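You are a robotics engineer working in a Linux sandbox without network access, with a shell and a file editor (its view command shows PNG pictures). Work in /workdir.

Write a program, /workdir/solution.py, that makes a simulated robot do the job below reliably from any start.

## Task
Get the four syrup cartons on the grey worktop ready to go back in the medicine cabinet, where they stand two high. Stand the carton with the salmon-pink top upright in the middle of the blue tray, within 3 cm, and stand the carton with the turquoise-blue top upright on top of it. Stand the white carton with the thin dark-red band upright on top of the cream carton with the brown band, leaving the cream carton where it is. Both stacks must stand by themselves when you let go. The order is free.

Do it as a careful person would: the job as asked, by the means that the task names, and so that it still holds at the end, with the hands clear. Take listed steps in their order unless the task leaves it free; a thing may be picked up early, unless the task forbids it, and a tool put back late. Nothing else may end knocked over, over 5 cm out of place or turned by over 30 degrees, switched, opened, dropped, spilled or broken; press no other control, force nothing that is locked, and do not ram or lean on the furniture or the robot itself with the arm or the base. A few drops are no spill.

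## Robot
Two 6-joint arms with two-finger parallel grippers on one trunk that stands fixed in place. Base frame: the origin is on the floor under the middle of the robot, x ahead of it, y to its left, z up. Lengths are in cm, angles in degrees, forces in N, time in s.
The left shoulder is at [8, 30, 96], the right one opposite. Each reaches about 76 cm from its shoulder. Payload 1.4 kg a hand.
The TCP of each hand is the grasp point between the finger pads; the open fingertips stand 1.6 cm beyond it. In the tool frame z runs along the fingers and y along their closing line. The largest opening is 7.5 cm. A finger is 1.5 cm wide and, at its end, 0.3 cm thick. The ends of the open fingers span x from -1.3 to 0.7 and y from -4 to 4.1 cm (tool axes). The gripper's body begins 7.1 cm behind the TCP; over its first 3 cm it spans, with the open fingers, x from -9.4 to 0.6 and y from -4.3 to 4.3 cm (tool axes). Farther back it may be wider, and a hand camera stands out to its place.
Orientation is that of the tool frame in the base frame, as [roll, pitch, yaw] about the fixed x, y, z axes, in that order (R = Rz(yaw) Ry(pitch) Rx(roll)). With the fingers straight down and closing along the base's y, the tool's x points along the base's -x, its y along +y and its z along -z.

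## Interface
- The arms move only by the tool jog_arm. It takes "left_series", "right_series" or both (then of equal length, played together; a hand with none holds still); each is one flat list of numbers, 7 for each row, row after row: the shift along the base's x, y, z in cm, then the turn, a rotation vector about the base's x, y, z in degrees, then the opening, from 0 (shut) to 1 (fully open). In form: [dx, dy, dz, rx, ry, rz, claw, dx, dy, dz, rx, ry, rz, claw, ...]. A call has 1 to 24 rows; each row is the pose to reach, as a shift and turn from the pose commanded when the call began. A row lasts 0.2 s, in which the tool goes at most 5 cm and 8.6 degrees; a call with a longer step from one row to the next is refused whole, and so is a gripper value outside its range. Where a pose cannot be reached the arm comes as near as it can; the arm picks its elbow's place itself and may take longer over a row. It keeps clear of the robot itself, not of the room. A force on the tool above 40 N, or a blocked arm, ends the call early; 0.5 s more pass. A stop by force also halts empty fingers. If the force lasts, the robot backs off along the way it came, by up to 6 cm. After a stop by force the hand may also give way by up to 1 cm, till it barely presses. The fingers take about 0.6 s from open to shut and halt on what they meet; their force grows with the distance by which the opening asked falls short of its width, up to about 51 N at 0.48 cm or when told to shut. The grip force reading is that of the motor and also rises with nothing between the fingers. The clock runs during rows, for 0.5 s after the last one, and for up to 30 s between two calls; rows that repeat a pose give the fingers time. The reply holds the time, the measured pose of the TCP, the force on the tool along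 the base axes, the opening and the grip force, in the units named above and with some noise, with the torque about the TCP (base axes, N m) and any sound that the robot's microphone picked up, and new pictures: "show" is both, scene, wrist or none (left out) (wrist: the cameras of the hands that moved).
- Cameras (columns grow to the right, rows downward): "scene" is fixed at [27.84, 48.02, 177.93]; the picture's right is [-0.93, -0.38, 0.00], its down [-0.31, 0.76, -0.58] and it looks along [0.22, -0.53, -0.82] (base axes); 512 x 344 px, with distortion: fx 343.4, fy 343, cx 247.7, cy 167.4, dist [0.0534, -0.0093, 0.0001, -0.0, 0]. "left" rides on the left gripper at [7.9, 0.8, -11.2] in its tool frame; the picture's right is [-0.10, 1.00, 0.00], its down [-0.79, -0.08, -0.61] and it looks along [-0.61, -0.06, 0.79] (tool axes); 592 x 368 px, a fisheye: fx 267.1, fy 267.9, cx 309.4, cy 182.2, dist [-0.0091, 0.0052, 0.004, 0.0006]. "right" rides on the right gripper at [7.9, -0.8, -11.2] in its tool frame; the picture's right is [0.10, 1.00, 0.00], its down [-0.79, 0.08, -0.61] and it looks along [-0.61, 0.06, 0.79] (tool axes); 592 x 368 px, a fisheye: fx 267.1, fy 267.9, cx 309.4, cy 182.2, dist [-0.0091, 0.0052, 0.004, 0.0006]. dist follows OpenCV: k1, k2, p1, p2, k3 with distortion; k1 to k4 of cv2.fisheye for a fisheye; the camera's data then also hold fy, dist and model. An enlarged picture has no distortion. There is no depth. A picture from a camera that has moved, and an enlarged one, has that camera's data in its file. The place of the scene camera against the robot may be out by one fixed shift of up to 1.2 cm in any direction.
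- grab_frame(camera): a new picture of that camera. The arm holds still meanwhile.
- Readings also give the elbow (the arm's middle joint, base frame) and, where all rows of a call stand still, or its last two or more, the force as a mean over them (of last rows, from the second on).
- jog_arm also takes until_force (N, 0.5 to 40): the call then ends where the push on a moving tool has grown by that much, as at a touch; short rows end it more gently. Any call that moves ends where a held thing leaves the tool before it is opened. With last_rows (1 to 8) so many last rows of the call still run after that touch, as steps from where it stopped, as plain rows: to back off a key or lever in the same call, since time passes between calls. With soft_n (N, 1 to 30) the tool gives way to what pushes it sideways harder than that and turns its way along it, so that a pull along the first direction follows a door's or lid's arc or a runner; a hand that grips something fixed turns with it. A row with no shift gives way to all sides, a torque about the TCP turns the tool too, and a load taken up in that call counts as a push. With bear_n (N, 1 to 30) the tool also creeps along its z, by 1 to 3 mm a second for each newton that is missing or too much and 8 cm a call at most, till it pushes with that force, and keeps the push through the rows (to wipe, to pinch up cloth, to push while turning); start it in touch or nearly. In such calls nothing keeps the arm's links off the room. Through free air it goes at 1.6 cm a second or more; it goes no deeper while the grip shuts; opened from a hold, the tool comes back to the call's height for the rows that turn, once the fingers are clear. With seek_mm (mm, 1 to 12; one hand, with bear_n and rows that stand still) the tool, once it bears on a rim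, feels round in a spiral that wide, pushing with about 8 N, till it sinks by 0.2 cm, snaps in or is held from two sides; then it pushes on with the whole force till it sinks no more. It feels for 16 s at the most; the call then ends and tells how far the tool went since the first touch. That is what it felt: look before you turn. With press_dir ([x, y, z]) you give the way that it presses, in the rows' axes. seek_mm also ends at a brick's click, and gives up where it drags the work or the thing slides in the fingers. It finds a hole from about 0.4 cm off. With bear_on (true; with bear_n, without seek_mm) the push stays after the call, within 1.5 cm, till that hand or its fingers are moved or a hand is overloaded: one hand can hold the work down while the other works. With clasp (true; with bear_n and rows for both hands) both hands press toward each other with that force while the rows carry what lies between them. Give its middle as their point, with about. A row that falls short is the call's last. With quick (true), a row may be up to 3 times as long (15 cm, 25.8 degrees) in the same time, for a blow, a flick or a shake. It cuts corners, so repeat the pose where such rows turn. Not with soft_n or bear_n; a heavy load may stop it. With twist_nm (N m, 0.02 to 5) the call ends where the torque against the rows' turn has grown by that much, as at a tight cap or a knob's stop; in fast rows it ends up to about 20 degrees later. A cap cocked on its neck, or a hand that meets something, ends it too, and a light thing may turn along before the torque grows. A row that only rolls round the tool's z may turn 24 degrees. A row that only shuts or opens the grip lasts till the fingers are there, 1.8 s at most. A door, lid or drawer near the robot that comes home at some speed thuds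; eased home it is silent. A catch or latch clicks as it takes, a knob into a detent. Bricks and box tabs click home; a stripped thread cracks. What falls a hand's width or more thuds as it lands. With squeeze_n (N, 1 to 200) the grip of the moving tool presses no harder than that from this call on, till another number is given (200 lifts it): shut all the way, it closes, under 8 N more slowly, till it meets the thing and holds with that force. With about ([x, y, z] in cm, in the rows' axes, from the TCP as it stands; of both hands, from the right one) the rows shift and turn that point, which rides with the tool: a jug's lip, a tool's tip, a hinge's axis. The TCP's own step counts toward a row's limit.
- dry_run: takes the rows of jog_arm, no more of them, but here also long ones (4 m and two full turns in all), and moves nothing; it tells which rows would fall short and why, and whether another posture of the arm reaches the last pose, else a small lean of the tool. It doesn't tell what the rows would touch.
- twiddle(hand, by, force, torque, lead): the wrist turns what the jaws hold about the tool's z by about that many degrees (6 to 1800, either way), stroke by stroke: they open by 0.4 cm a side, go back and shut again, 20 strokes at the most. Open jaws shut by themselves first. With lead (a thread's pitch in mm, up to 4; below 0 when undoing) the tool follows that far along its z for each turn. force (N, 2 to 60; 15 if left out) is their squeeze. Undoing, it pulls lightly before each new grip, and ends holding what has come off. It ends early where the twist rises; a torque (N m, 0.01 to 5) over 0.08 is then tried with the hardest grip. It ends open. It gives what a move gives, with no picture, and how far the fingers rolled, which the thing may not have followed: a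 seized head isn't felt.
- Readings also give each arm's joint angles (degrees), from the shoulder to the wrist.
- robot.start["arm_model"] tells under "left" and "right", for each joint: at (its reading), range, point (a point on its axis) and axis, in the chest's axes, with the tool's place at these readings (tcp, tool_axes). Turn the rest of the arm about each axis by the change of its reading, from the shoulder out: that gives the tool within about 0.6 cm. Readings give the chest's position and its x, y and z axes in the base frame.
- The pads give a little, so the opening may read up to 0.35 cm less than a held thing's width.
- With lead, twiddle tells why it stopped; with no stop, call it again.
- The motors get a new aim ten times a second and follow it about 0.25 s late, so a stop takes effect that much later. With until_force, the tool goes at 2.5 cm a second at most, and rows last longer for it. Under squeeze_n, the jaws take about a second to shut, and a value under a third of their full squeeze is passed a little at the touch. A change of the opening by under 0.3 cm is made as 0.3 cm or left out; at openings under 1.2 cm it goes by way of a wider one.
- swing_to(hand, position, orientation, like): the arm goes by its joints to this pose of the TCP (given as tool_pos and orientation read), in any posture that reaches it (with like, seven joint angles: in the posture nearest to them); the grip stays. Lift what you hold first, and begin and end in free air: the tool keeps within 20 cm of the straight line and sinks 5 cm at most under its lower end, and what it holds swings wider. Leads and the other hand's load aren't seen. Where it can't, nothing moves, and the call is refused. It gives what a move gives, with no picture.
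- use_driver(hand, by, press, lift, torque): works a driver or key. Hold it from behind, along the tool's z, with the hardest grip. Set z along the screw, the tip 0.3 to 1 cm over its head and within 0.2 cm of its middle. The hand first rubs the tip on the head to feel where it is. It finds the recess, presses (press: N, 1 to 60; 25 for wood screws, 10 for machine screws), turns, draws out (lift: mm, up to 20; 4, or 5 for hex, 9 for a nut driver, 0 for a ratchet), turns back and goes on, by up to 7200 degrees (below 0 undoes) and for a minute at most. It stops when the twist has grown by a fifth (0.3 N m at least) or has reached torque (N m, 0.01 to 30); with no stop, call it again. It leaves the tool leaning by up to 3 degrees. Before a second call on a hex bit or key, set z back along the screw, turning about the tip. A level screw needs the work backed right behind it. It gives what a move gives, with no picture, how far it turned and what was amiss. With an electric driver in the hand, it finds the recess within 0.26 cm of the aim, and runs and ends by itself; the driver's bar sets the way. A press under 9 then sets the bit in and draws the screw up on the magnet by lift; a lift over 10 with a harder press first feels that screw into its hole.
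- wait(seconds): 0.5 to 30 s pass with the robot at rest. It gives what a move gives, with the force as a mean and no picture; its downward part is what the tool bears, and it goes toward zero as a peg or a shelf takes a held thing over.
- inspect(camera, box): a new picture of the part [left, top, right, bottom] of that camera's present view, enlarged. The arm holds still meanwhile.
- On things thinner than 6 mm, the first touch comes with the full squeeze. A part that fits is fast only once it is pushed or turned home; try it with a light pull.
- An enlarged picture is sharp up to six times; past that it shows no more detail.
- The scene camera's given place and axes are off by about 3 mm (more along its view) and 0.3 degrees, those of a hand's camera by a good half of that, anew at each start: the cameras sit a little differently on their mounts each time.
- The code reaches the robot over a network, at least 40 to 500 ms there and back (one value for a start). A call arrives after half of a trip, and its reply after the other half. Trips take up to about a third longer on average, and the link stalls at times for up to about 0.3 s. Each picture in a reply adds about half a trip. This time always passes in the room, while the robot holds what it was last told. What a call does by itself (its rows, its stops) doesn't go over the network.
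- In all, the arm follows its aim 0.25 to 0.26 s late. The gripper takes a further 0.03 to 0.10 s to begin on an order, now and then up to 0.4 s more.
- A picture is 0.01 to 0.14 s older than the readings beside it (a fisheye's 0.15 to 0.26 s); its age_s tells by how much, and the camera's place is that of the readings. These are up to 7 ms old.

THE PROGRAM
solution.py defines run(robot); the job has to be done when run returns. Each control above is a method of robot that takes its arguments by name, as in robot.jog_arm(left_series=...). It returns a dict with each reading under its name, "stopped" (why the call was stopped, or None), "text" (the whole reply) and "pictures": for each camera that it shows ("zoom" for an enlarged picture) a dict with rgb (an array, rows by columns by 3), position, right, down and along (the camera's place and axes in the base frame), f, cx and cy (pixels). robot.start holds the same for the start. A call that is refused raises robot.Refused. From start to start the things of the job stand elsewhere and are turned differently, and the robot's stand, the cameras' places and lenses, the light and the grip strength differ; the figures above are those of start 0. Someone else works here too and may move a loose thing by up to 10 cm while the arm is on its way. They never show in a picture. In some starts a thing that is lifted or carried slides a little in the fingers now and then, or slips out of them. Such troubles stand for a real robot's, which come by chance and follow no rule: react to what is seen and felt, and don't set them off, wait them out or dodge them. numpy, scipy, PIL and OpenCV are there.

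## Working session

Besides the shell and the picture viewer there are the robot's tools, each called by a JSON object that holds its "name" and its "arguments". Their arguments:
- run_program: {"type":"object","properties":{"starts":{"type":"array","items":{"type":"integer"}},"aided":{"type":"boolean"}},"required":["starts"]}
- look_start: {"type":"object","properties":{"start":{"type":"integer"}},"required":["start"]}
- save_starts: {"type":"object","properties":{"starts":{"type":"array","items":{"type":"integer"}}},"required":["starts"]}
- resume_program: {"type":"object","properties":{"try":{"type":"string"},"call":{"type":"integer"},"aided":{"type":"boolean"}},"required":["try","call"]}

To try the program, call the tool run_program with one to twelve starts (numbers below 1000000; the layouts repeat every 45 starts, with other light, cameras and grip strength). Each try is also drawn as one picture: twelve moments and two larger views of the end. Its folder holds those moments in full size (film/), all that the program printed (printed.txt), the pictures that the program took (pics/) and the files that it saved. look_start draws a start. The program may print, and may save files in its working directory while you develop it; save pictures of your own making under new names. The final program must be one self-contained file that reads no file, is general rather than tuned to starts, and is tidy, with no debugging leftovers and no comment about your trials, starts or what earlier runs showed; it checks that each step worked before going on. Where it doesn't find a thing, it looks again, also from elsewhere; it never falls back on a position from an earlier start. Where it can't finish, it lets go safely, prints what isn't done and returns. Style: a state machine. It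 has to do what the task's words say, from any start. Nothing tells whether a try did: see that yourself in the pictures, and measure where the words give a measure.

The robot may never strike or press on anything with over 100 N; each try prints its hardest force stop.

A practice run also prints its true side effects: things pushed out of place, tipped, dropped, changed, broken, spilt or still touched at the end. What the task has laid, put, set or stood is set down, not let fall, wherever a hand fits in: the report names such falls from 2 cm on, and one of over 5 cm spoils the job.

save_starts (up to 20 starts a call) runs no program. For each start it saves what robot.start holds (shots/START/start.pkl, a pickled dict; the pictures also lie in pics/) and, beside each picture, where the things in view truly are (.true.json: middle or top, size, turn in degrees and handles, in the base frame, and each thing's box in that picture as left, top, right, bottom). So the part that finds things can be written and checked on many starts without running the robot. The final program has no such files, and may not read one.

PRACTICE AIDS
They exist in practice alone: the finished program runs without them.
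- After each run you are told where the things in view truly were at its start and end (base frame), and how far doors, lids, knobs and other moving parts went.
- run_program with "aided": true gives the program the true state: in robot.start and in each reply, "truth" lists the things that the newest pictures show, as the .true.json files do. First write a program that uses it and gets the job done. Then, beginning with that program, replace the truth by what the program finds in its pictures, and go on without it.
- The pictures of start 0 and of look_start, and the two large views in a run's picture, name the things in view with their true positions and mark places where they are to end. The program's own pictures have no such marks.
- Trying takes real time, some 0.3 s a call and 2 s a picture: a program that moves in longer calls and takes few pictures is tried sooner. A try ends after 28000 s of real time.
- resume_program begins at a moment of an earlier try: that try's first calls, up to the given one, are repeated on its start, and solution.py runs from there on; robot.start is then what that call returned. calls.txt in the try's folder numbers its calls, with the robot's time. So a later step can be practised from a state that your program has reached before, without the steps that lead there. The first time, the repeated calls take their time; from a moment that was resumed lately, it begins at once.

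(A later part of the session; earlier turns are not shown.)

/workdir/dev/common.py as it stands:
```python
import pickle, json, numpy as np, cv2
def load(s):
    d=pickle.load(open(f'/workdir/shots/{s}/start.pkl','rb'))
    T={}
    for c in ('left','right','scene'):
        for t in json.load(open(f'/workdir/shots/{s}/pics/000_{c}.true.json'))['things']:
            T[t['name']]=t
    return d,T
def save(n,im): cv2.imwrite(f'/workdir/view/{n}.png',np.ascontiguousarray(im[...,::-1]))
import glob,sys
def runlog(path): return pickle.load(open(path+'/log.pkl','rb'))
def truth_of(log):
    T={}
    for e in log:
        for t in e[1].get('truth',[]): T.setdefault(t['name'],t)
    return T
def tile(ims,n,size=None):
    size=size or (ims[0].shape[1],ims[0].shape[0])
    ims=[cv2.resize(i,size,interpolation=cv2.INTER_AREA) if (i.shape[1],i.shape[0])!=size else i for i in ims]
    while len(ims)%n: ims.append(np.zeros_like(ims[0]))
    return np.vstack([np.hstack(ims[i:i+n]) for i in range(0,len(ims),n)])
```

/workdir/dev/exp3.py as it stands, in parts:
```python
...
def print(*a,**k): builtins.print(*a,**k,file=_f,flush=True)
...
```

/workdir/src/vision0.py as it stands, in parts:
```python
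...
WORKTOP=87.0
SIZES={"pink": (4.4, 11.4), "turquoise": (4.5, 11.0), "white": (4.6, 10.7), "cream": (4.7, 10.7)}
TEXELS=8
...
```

View /workdir/view/a.png

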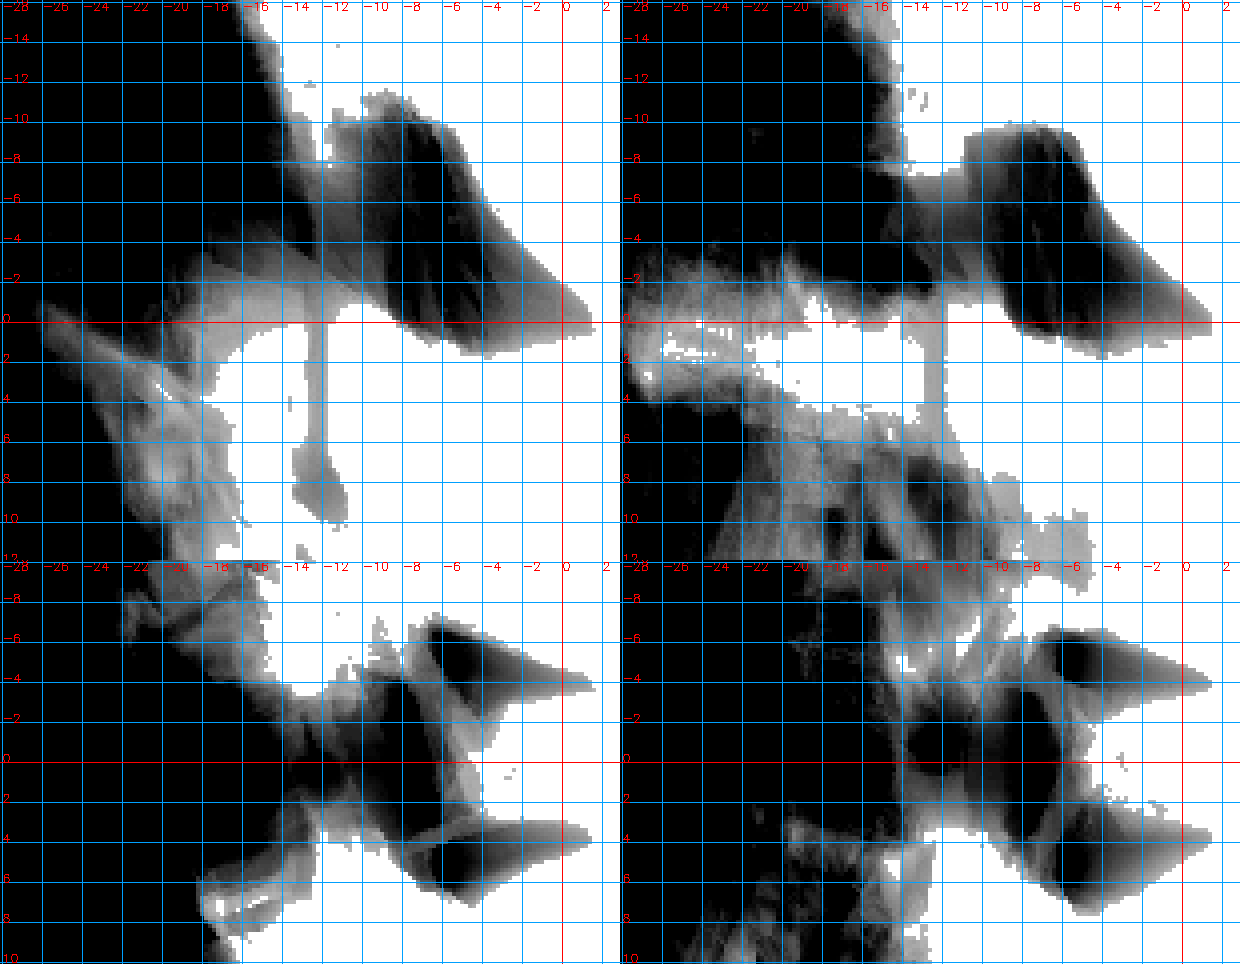

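View /workdir/view/b.png

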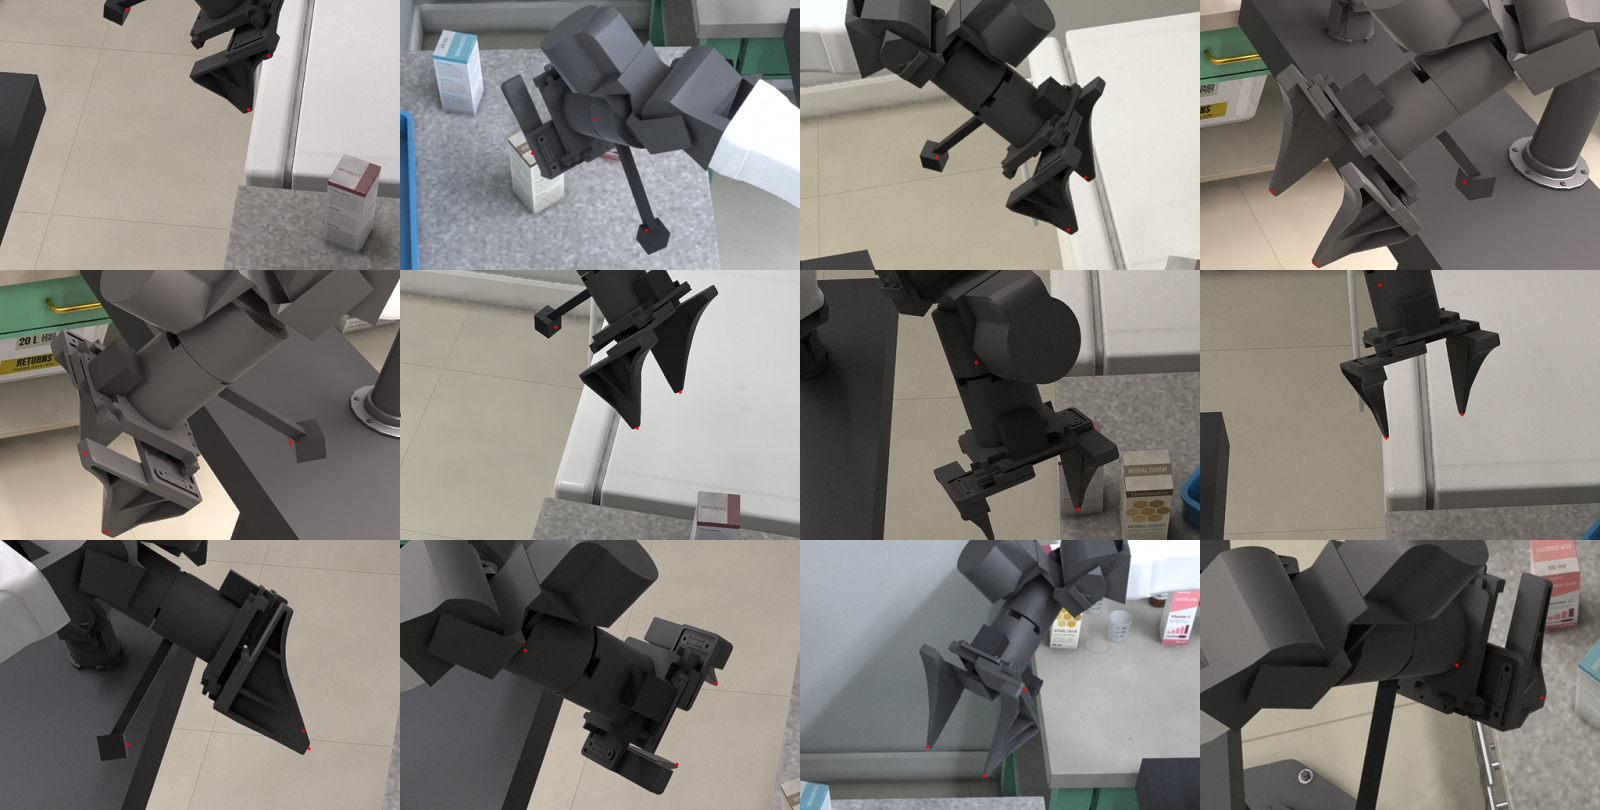

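```bash
cd /workdir/src; cat > a_head.py <<'E'
"""Stack four syrup cartons two high: pink in the tray with turquoise on it, white on cream.

The cartons are found by matching their print, the tray by its outline. One Kalman filter holds
their poses together with the errors of the scene camera and of the arms' readings. A planner picks
the hand, grip and order of work, and a state machine carries out and checks each step.

Lengths are in cm, angles in degrees; poses are 4 x 4 matrices in the base frame.
"""
import base64
from dataclasses import dataclass
from itertools import product

import cv2
import numpy as np
from scipy.linalg import block_diag
from scipy.optimize import least_squares
from scipy.spatial import Delaunay
from scipy.spatial.transform import Rotation

WORKTOP = 87.0
SIZES = {"pink": (4.4, 11.4), "turquoise": (4.5, 11.0), "white": (4.6, 10.7), "cream": (4.7, 10.7)}
HALF = {name: np.array([w, w, h]) / 2 for name, (w, h) in SIZES.items()}
HALF["tray"] = np.array([15.0, 9.5, 2.5])
TRAY_FLOOR = 0.3
GOALS = {"pink": "tray", "turquoise": "pink", "white": "cream"}
SIDES = {"left": 1, "right": -1}
UP = np.array([0.0, 0.0, 1.0])


# ---------------------------------------------------------------- geometry

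def unit(v):
    return v / (np.linalg.norm(v, axis=-1, keepdims=True) + 1e-12)


def turn(vector):
    """Rotation matrices of rotation vectors."""
    vector = np.asarray(vector, float)
    matrices = Rotation.from_rotvec(vector.reshape(-1, 3), degrees=True).as_matrix()
    return matrices.reshape(*vector.shape, 3)


def frame(position=(0, 0, 0), rotation=np.eye(3)):
    pose = np.zeros((*np.broadcast_shapes(np.shape(position)[:-1], rotation.shape[:-2]), 4, 4))
    pose[..., :3, :3], pose[..., :3, 3], pose[..., 3, 3] = rotation, position, 1
    return pose


def spin(axis, angle):
    """Poses turned about the x (0), y (1) or z (2) axis."""
    return frame(rotation=turn(np.multiply.outer(angle, np.eye(3)[axis])))


def apply(pose, points):
    """Points (n x 3, or any shape for a single pose) carried by poses."""
    if pose.ndim == 2:
        return points @ pose[:3, :3].T + pose[:3, 3]
    return points @ pose[..., :3, :3].swapaxes(-1, -2) + pose[..., None, :3, 3]


def offset(start, end):
    """Shift and rotation vector, along the base axes, that lead from start to end."""
    rotation = end[..., :3, :3] @ start[..., :3, :3].swapaxes(-1, -2)
    vector = Rotation.from_matrix(rotation.reshape(-1, 3, 3)).as_rotvec(degrees=True)
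    shift = end[..., :3, 3] - start[..., :3, 3]
    return np.concatenate([shift, vector.reshape(shift.shape)], -1)


def moved(pose, by):
    by = np.asarray(by, float)
    return frame(pose[..., :3, 3] + by[..., :3], turn(by[..., 3:]) @ pose[..., :3, :3])


def raised(pose, height):
    return frame(np.multiply.outer(height, UP)) @ pose


def tilt(pose):
    return np.degrees(np.arccos(np.clip(pose[..., 2, 2], -1, 1)))


def apart(a, b):
    """Horizontal distance of two poses."""
    return np.linalg.norm(a[..., :2, 3] - b[..., :2, 3], axis=-1)


def lowest(pose, half):
    """Height of a box's lowest corner."""
    return pose[..., 2, 3] - np.abs(pose[..., 2, :3]) @ half


def corners(half):
    return np.array(list(product((-1, 1), repeat=3))) * half


def box_distance(points, pose, half):
    beyond = np.abs((points - pose[:3, 3].astype(points.dtype)) @ pose[:3, :3].astype(points.dtype))
    beyond -= half.astype(points.dtype)
    outside = np.maximum(beyond, 0)
    deepest = np.maximum(np.maximum(beyond[..., 0], beyond[..., 1]), beyond[..., 2])
    return np.sqrt(np.einsum("...i,...i", outside, outside)) + np.minimum(deepest, 0)


def interpolate(poses, step=1.5, angle=4.0):
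    """A path through the poses in steps no longer than given; the first pose is left out."""
    parts = []
    for start, end in zip(poses[:-1], poses[1:]):
        by = offset(start, end)
        count = int(max(np.linalg.norm(by[:3]) / step, np.linalg.norm(by[3:]) / angle)) + 1
        parts.append(moved(start, np.arange(1, count + 1)[:, None] / count * by))
    return np.concatenate(parts)

E
cat > b_arm.py <<'E'

# ---------------------------------------------------------------- the arms

UPPER_ARM, FOREARM, WRIST_LINK, ELBOW_STRAIGHT = 26.4, 25.224, 7.4, 13.76
TCP_FROM_WRIST = np.array([4.4, 0.0, 16.63])
JOINT_LIMITS = np.array([[-100, -80, 18.0, -87, -85, -115], [100, 115, 165, 87, 85, 115]])
OPENING = 7.5


def arm_base(side):
    return np.array([6.0, 30.0 * SIDES[side], 96.0])


def joints_read(side, angles):
    """The robot's joint readings as azimuth, shoulder, elbow, and wrist pitch, swing and roll."""
    s = SIDES[side]
    return np.array([-s * angles[0], angles[1], angles[3], angles[4], s * (angles[5] - 90), -s * angles[6]])


def links(side, q):
    """Shoulder, elbow, forearm's end and wrist centre."""
    azimuth = np.radians(q[..., :1])
    out = np.concatenate([np.cos(azimuth), np.sin(azimuth), 0 * azimuth], -1)
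    points = [arm_base(side) + 2 * out]
    leans = np.cumsum(q[..., 1:4], -1) - [0, ELBOW_STRAIGHT, 0]
    for length, lean in zip((UPPER_ARM, FOREARM, WRIST_LINK), np.moveaxis(np.radians(leans), -1, 0)):
        points.append(points[-1] + length * (out * np.sin(lean)[..., None] + UP * np.cos(lean)[..., None]))
    return np.stack(points, -2)


def forward(side, q):
    wrist = spin(2, q[..., 0]) @ spin(1, q[..., 1:4].sum(-1)) @ spin(0, -q[..., 4]) @ spin(2, q[..., 5])
    return frame(links(side, q)[..., 3, :]) @ wrist @ frame(TCP_FROM_WRIST)


def inverse(side, pose):
    """Joint angles for tool poses, and by how many cm the arm could stretch further."""
    x, y, z = np.moveaxis(pose[..., :3, :3], -1, 0)
    wrist = pose[..., :3, 3] - pose[..., :3, :3] @ TCP_FROM_WRIST - arm_base(side)
    out = unit(wrist * [1, 1, 0])
    across = np.cross(UP, out)
    lean = np.arctan2((z * out).sum(-1), z[..., 2])
    reach = (wrist * out).sum(-1) - 2 - WRIST_LINK * np.sin(lean)
    height = wrist[..., 2] - WRIST_LINK * np.cos(lean)
    span = np.hypot(reach, height)
    bend = np.arccos(np.clip((span ** 2 - UPPER_ARM ** 2 - FOREARM ** 2) / (2 * UPPER_ARM * FOREARM), -1, 1))
    shoulder = np.arctan2(reach, height) - np.arctan2(FOREARM * np.sin(bend), UPPER_ARM + FOREARM * np.cos(bend))
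    elbow = bend + np.radians(ELBOW_STRAIGHT)
    pitch = (lean - shoulder - elbow + np.pi) % (2 * np.pi) - np.pi
    swing = np.arcsin(np.clip((z * across).sum(-1), -1, 1))
    roll = np.arctan2((x * across).sum(-1), (y * across).sum(-1))
    q = np.stack([np.arctan2(out[..., 1], out[..., 0]), shoulder, elbow, pitch, swing, roll], -1)
    return np.degrees(q), UPPER_ARM + FOREARM - span


def tool_axes(pitch, yaw):
    """The tool at the origin with a level closing line, pointing to yaw and down by pitch."""
    return spin(2, yaw) @ spin(1, 90 + np.asarray(pitch, float))


def hand_spheres(side, opening):
    """Fingers, body and camera stalk as spheres (x, y, z, radius) in the tool frame."""
    finger = [(0.3, 1.3, 0.3), (-0.5, 1.1, 0.3), (0.3, 0.2, 0.45), (-0.9, 0, 0.45), (0.3, -1.3, 0.75),
              (-1.5, -1.3, 0.75), (0.2, -3, 1.1), (-2.2, -3, 1.1), (-0.2, -5, 1.5), (-3, -5, 1.5),
              (-5.5, -5.6, 1.4), (-8, -6.2, 1.3)]
    lens = 0.85 * SIDES[side]
    return np.array([(x, s * (opening / 2 + r), z, r) for x, z, r in finger for s in (-1, 1)]
                    + [(x, y, -8.3, 1.8) for x in (-1.1, -4.4, -7.7) for y in (-2.6, 0, 2.6)]
                    + [(-4.4, 0, z, 3.2) for z in (-11.5, -14, -16.6, -19.5)] + [(-10, 0, -16.6, 3.8)]
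                    + [(x, lens * x / 8.5, -12.2, 0.7) for x in np.arange(-0.5, 7.1, 1.25)]
                    + [(8.55, lens, -12.15, 1.5)])


def arm_spheres(side, pose, opening):
    """Centres and radii of spheres that cover the hand and the arm, for tool poses."""
    hand = hand_spheres(side, opening)
    shoulder, elbow, end, _ = np.moveaxis(links(side, inverse(side, pose)[0]), -2, 0)
    chain = [a + t * (b - a) for a, b in ((end, elbow), (elbow, shoulder)) for t in np.arange(5) / 5]
    radii = np.r_[hand[:, 3], np.tile([4.5, 3.6, 3.6, 3.6, 4], 2)]
    return np.concatenate([apply(pose, hand[:, :3]), np.stack(chain, -2)], -2), radii

E
cd ../dev; cat > t_kin.py <<'E'
from common import *
exec(open('../src/a_head.py').read()+open('../src/b_arm.py').read())
np.set_printoptions(precision=2,suppress=True,linewidth=170)
L=runlog('../runs/007_start21')
for tag,r,_ in L:
    if tag.startswith('go'):
        h=tag[3:]; q=joints_read(h,r[h+'_joint angles']); T=frame(r[h+'_tool_pos'],Rotation.from_euler('xyz',r[h+'_orientation'],degrees=True).as_matrix())
        print(h,np.abs(offset(forward(h,q),T)).max().round(2),np.abs(inverse(h,T)[0]-q).max().round(2),end=' | ')
E
python3 t_kin.py
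```

```text
left 0.09 0.12 | left 0.06 0.07 | right 0.1 0.08 | right 0.08 0.1 | left 0.02 0.05 | left 0.06 0.16 | left 0.04 0.17 | left 0.08 0.11 | left 0.08 0.06 | left 0.05 0.07 | left 0.05 0.1 | left 0.06 0.11 | right 0.06 0.06 | right 0.08 0.1 | right 0.04 0.15 | right 0.06 0.11 | right 0.06 0.07 | right 0.06 0.11 | right 0.08 0.11 | right 0.09 0.11 | 
```

```bash
cd /workdir && ls -la . src dev runs | head -100 && cat src/a_head.py && cat src/b_arm.py
```

```text
.:
total 44
drwxr-xr-x  9 agent agent 4096 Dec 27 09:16 .
drwxr-xr-x 22 root  root  4096 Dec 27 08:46 ..
drwxr-xr-x  2 agent agent 4096 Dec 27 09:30 dev
drwxr-xr-x  2 agent agent 4096 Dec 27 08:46 pics
drwxr-xr-x 22 agent agent 4096 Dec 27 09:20 runs
drwxr-xr-x 62 agent agent 4096 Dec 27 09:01 shots
-rw-r--r--  1 agent agent 4675 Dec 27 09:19 solution.py
drwxr-xr-x  2 agent agent 4096 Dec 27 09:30 src
drwxr-xr-x  3 agent agent 4096 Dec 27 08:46 start0
drwxr-xr-x  2 agent agent 4096 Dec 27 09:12 view

dev:
total 75804
drwxr-xr-x 2 agent agent     4096 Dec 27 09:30 .
drwxr-xr-x 9 agent agent     4096 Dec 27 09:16 ..
-rw-r--r-- 1 agent agent     8783 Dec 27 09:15 atlas.jpg
-rw-r--r-- 1 agent agent  3241001 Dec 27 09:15 atlas.pkl
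-rw-r--r-- 1 agent agent     2760 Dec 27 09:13 atlas1.py
-rw-r--r-- 1 agent agent  3241001 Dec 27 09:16 atlas2.pkl
-rw-r--r-- 1 agent agent      895 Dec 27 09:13 atlas2.py
-rw-r--r-- 1 agent agent     3028 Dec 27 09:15 atlas3.py
-rw-r--r-- 1 agent agent      641 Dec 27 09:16 atlas4.py
-rw-r--r-- 1 agent agent  3241001 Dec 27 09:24 atlas5.pkl
-rw-r--r-- 1 agent agent     2103 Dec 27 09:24 atlas5.py
-rw-r--r-- 1 agent agent     2025 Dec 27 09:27 carve.py
-rw-r--r-- 1 agent agent      907 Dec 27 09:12 common.py
-rw-r--r-- 1 agent agent     1678 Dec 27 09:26 errfit.py
-rw-r--r-- 1 agent agent      486 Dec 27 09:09 exp2.py
-rw-r--r-- 1 agent agent     1319 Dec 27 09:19 exp3.py
-rw-r--r-- 1 agent agent    92548 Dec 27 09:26 hand.pkl
-rw-r--r-- 1 agent agent     1924 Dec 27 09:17 handerr.py
-rw-r--r-- 1 agent agent      928 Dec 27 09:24 handerr2.py
-rw-r--r-- 1 agent agent  4386935 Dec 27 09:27 hull.pkl
-rw-r--r-- 1 agent agent     3356 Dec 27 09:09 lib0.py
-rw-r--r-- 1 agent agent     5371 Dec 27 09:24 scene_err.pkl
-rw-r--r-- 1 agent agent      500 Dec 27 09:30 t_kin.py
-rw-r--r-- 1 agent agent 25539722 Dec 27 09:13 views.pkl
-rw-r--r-- 1 agent agent 37774006 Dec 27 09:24 views5.pkl

runs:
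total 88
drwxr-xr-x 22 agent agent 4096 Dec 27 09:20 .
drwxr-xr-x  9 agent agent 4096 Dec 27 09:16 ..
drwxr-xr-x  3 agent agent 4096 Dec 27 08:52 002_start1
drwxr-xr-x  4 agent agent 4096 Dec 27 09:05 005_start0
drwxr-xr-x  4 agent agent 4096 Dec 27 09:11 006_start1
drwxr-xr-x  4 agent agent 4096 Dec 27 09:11 006_start11
drwxr-xr-x  4 agent agent 4096 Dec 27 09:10 006_start2
drwxr-xr-x  4 agent agent 4096 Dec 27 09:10 006_start24
drwxr-xr-x  4 agent agent 4096 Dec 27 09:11 006_start29
drwxr-xr-x  4 agent agent 4096 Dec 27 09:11 006_start3
drwxr-xr-x  4 agent agent 4096 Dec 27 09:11 006_start38
drwxr-xr-x  4 agent agent 4096 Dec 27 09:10 006_start40
drwxr-xr-x  4 agent agent 4096 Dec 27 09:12 006_start5
drwxr-xr-x  4 agent agent 4096 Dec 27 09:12 006_start6
drwxr-xr-x  4 agent agent 4096 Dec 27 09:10 006_start7
drwxr-xr-x  4 agent agent 4096 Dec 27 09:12 006_start9
drwxr-xr-x  4 agent agent 4096 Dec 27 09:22 007_start21
drwxr-xr-x  4 agent agent 4096 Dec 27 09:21 007_start25
drwxr-xr-x  4 agent agent 4096 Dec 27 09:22 007_start30
drwxr-xr-x  4 agent agent 4096 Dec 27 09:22 007_start35
drwxr-xr-x  4 agent agent 4096 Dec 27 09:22 007_start39
drwxr-xr-x  4 agent agent 4096 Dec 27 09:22 007_start48

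src:
total 24
drwxr-xr-x 2 agent agent 4096 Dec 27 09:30 .
drwxr-xr-x 9 agent agent 4096 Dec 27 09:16 ..
-rw-r--r-- 1 agent agent 4039 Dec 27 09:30 a_head.py
-rw-r--r-- 1 agent agent 4062 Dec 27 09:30 b_arm.py
-rw-r--r-- 1 agent agent 6598 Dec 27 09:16 vision0.py
"""Stack four syrup cartons two high: pink in the tray with turquoise on it, white on cream.

The cartons are found by matching their print, the tray by its outline. One Kalman filter holds
their poses together with the errors of the scene camera and of the arms' readings. A planner picks
the hand, grip and order of work, and a state machine carries out and checks each step.

Lengths are in cm, angles in degrees; poses are 4 x 4 matrices in the base frame.
"""
import base64
from dataclasses import dataclass
from itertools import product

import cv2
import numpy as np
from scipy.linalg import block_diag
from scipy.optimize import least_squares
from scipy.spatial import Delaunay
from scipy.spatial.transform import Rotation

WORKTOP = 87.0
SIZES = {"pink": (4.4, 11.4), "turquoise": (4.5, 11.0), "white": (4.6, 10.7), "cream": (4.7, 10.7)}
HALF = {name: np.array([w, w, h]) / 2 for name, (w, h) in SIZES.items()}
HALF["tray"] = np.array([15.0, 9.5, 2.5])
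TRAY_FLOOR = 0.3
GOALS = {"pink": "tray", "turquoise": "pink", "white": "cream"}
SIDES = {"left": 1, "right": -1}
UP = np.array([0.0, 0.0, 1.0])


# ---------------------------------------------------------------- geometry

def unit(v):
    return v / (np.linalg.norm(v, axis=-1, keepdims=True) + 1e-12)


def turn(vector):
    """Rotation matrices of rotation vectors."""
    vector = np.asarray(vector, float)
    matrices = Rotation.from_rotvec(vector.reshape(-1, 3), degrees=True).as_matrix()
    return matrices.reshape(*vector.shape, 3)


def frame(position=(0, 0, 0), rotation=np.eye(3)):
    pose = np.zeros((*np.broadcast_shapes(np.shape(position)[:-1], rotation.shape[:-2]), 4, 4))
    pose[..., :3, :3], pose[..., :3, 3], pose[..., 3, 3] = rotation, position, 1
    return pose


def spin(axis, angle):
    """Poses turned about the x (0), y (1) or z (2) axis."""
    return frame(rotation=turn(np.multiply.outer(angle, np.eye(3)[axis])))


def apply(pose, points):
    """Points (n x 3, or any shape for a single pose) carried by poses."""
    if pose.ndim == 2:
        return points @ pose[:3, :3].T + pose[:3, 3]
    return points @ pose[..., :3, :3].swapaxes(-1, -2) + pose[..., None, :3, 3]


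def offset(start, end):
    """Shift and rotation vector, along the base axes, that lead from start to end."""
    rotation = end[..., :3, :3] @ start[..., :3, :3].swapaxes(-1, -2)
    vector = Rotation.from_matrix(rotation.reshape(-1, 3, 3)).as_rotvec(degrees=True)
    shift = end[..., :3, 3] - start[..., :3, 3]
    return np.concatenate([shift, vector.reshape(shift.shape)], -1)


def moved(pose, by):
    by = np.asarray(by, float)
    return frame(pose[..., :3, 3] + by[..., :3], turn(by[..., 3:]) @ pose[..., :3, :3])


def raised(pose, height):
    return frame(np.multiply.outer(height, UP)) @ pose


def tilt(pose):
    return np.degrees(np.arccos(np.clip(pose[..., 2, 2], -1, 1)))


def apart(a, b):
    """Horizontal distance of two poses."""
    return np.linalg.norm(a[..., :2, 3] - b[..., :2, 3], axis=-1)


def lowest(pose, half):
    """Height of a box's lowest corner."""
    return pose[..., 2, 3] - np.abs(pose[..., 2, :3]) @ half


def corners(half):
    return np.array(list(product((-1, 1), repeat=3))) * half


def box_distance(points, pose, half):
    beyond = np.abs((points - pose[:3, 3].astype(points.dtype)) @ pose[:3, :3].astype(points.dtype))
    beyond -= half.astype(points.dtype)
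    outside = np.maximum(beyond, 0)
    deepest = np.maximum(np.maximum(beyond[..., 0], beyond[..., 1]), beyond[..., 2])
    return np.sqrt(np.einsum("...i,...i", outside, outside)) + np.minimum(deepest, 0)


def interpolate(poses, step=1.5, angle=4.0):
    """A path through the poses in steps no longer than given; the first pose is left out."""
    parts = []
    for start, end in zip(poses[:-1], poses[1:]):
        by = offset(start, end)
        count = int(max(np.linalg.norm(by[:3]) / step, np.linalg.norm(by[3:]) / angle)) + 1
        parts.append(moved(start, np.arange(1, count + 1)[:, None] / count * by))
    return np.concatenate(parts)


# ---------------------------------------------------------------- the arms

UPPER_ARM, FOREARM, WRIST_LINK, ELBOW_STRAIGHT = 26.4, 25.224, 7.4, 13.76
TCP_FROM_WRIST = np.array([4.4, 0.0, 16.63])
JOINT_LIMITS = np.array([[-100, -80, 18.0, -87, -85, -115], [100, 115, 165, 87, 85, 115]])
OPENING = 7.5


def arm_base(side):
    return np.array([6.0, 30.0 * SIDES[side], 96.0])


def joints_read(side, angles):
    """The robot's joint readings as azimuth, shoulder, elbow, and wrist pitch, swing and roll."""
    s = SIDES[side]
    return np.array([-s * angles[0], angles[1], angles[3], angles[4], s * (angles[5] - 90), -s * angles[6]])


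def links(side, q):
    """Shoulder, elbow, forearm's end and wrist centre."""
    azimuth = np.radians(q[..., :1])
    out = np.concatenate([np.cos(azimuth), np.sin(azimuth), 0 * azimuth], -1)
    points = [arm_base(side) + 2 * out]
    leans = np.cumsum(q[..., 1:4], -1) - [0, ELBOW_STRAIGHT, 0]
    for length, lean in zip((UPPER_ARM, FOREARM, WRIST_LINK), np.moveaxis(np.radians(leans), -1, 0)):
        points.append(points[-1] + length * (out * np.sin(lean)[..., None] + UP * np.cos(lean)[..., None]))
    return np.stack(points, -2)


def forward(side, q):
    wrist = spin(2, q[..., 0]) @ spin(1, q[..., 1:4].sum(-1)) @ spin(0, -q[..., 4]) @ spin(2, q[..., 5])
    return frame(links(side, q)[..., 3, :]) @ wrist @ frame(TCP_FROM_WRIST)


def inverse(side, pose):
    """Joint angles for tool poses, and by how many cm the arm could stretch further."""
    x, y, z = np.moveaxis(pose[..., :3, :3], -1, 0)
    wrist = pose[..., :3, 3] - pose[..., :3, :3] @ TCP_FROM_WRIST - arm_base(side)
    out = unit(wrist * [1, 1, 0])
    across = np.cross(UP, out)
    lean = np.arctan2((z * out).sum(-1), z[..., 2])
    reach = (wrist * out).sum(-1) - 2 - WRIST_LINK * np.sin(lean)
    height = wrist[..., 2] - WRIST_LINK * np.cos(lean)
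    span = np.hypot(reach, height)
    bend = np.arccos(np.clip((span ** 2 - UPPER_ARM ** 2 - FOREARM ** 2) / (2 * UPPER_ARM * FOREARM), -1, 1))
    shoulder = np.arctan2(reach, height) - np.arctan2(FOREARM * np.sin(bend), UPPER_ARM + FOREARM * np.cos(bend))
    elbow = bend + np.radians(ELBOW_STRAIGHT)
    pitch = (lean - shoulder - elbow + np.pi) % (2 * np.pi) - np.pi
    swing = np.arcsin(np.clip((z * across).sum(-1), -1, 1))
    roll = np.arctan2((x * across).sum(-1), (y * across).sum(-1))
    q = np.stack([np.arctan2(out[..., 1], out[..., 0]), shoulder, elbow, pitch, swing, roll], -1)
    return np.degrees(q), UPPER_ARM + FOREARM - span


def tool_axes(pitch, yaw):
    """The tool at the origin with a level closing line, pointing to yaw and down by pitch."""
    return spin(2, yaw) @ spin(1, 90 + np.asarray(pitch, float))


def hand_spheres(side, opening):
    """Fingers, body and camera stalk as spheres (x, y, z, radius) in the tool frame."""
    finger = [(0.3, 1.3, 0.3), (-0.5, 1.1, 0.3), (0.3, 0.2, 0.45), (-0.9, 0, 0.45), (0.3, -1.3, 0.75),
              (-1.5, -1.3, 0.75), (0.2, -3, 1.1), (-2.2, -3, 1.1), (-0.2, -5, 1.5), (-3, -5, 1.5),
              (-5.5, -5.6, 1.4), (-8, -6.2, 1.3)]
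    lens = 0.85 * SIDES[side]
    return np.array([(x, s * (opening / 2 + r), z, r) for x, z, r in finger for s in (-1, 1)]
                    + [(x, y, -8.3, 1.8) for x in (-1.1, -4.4, -7.7) for y in (-2.6, 0, 2.6)]
                    + [(-4.4, 0, z, 3.2) for z in (-11.5, -14, -16.6, -19.5)] + [(-10, 0, -16.6, 3.8)]
                    + [(x, lens * x / 8.5, -12.2, 0.7) for x in np.arange(-0.5, 7.1, 1.25)]
                    + [(8.55, lens, -12.15, 1.5)])


def arm_spheres(side, pose, opening):
    """Centres and radii of spheres that cover the hand and the arm, for tool poses."""
    hand = hand_spheres(side, opening)
    shoulder, elbow, end, _ = np.moveaxis(links(side, inverse(side, pose)[0]), -2, 0)
    chain = [a + t * (b - a) for a, b in ((end, elbow), (elbow, shoulder)) for t in np.arange(5) / 5]
    radii = np.r_[hand[:, 3], np.tile([4.5, 3.6, 3.6, 3.6, 4], 2)]
    return np.concatenate([apply(pose, hand[:, :3]), np.stack(chain, -2)], -2), radii
```

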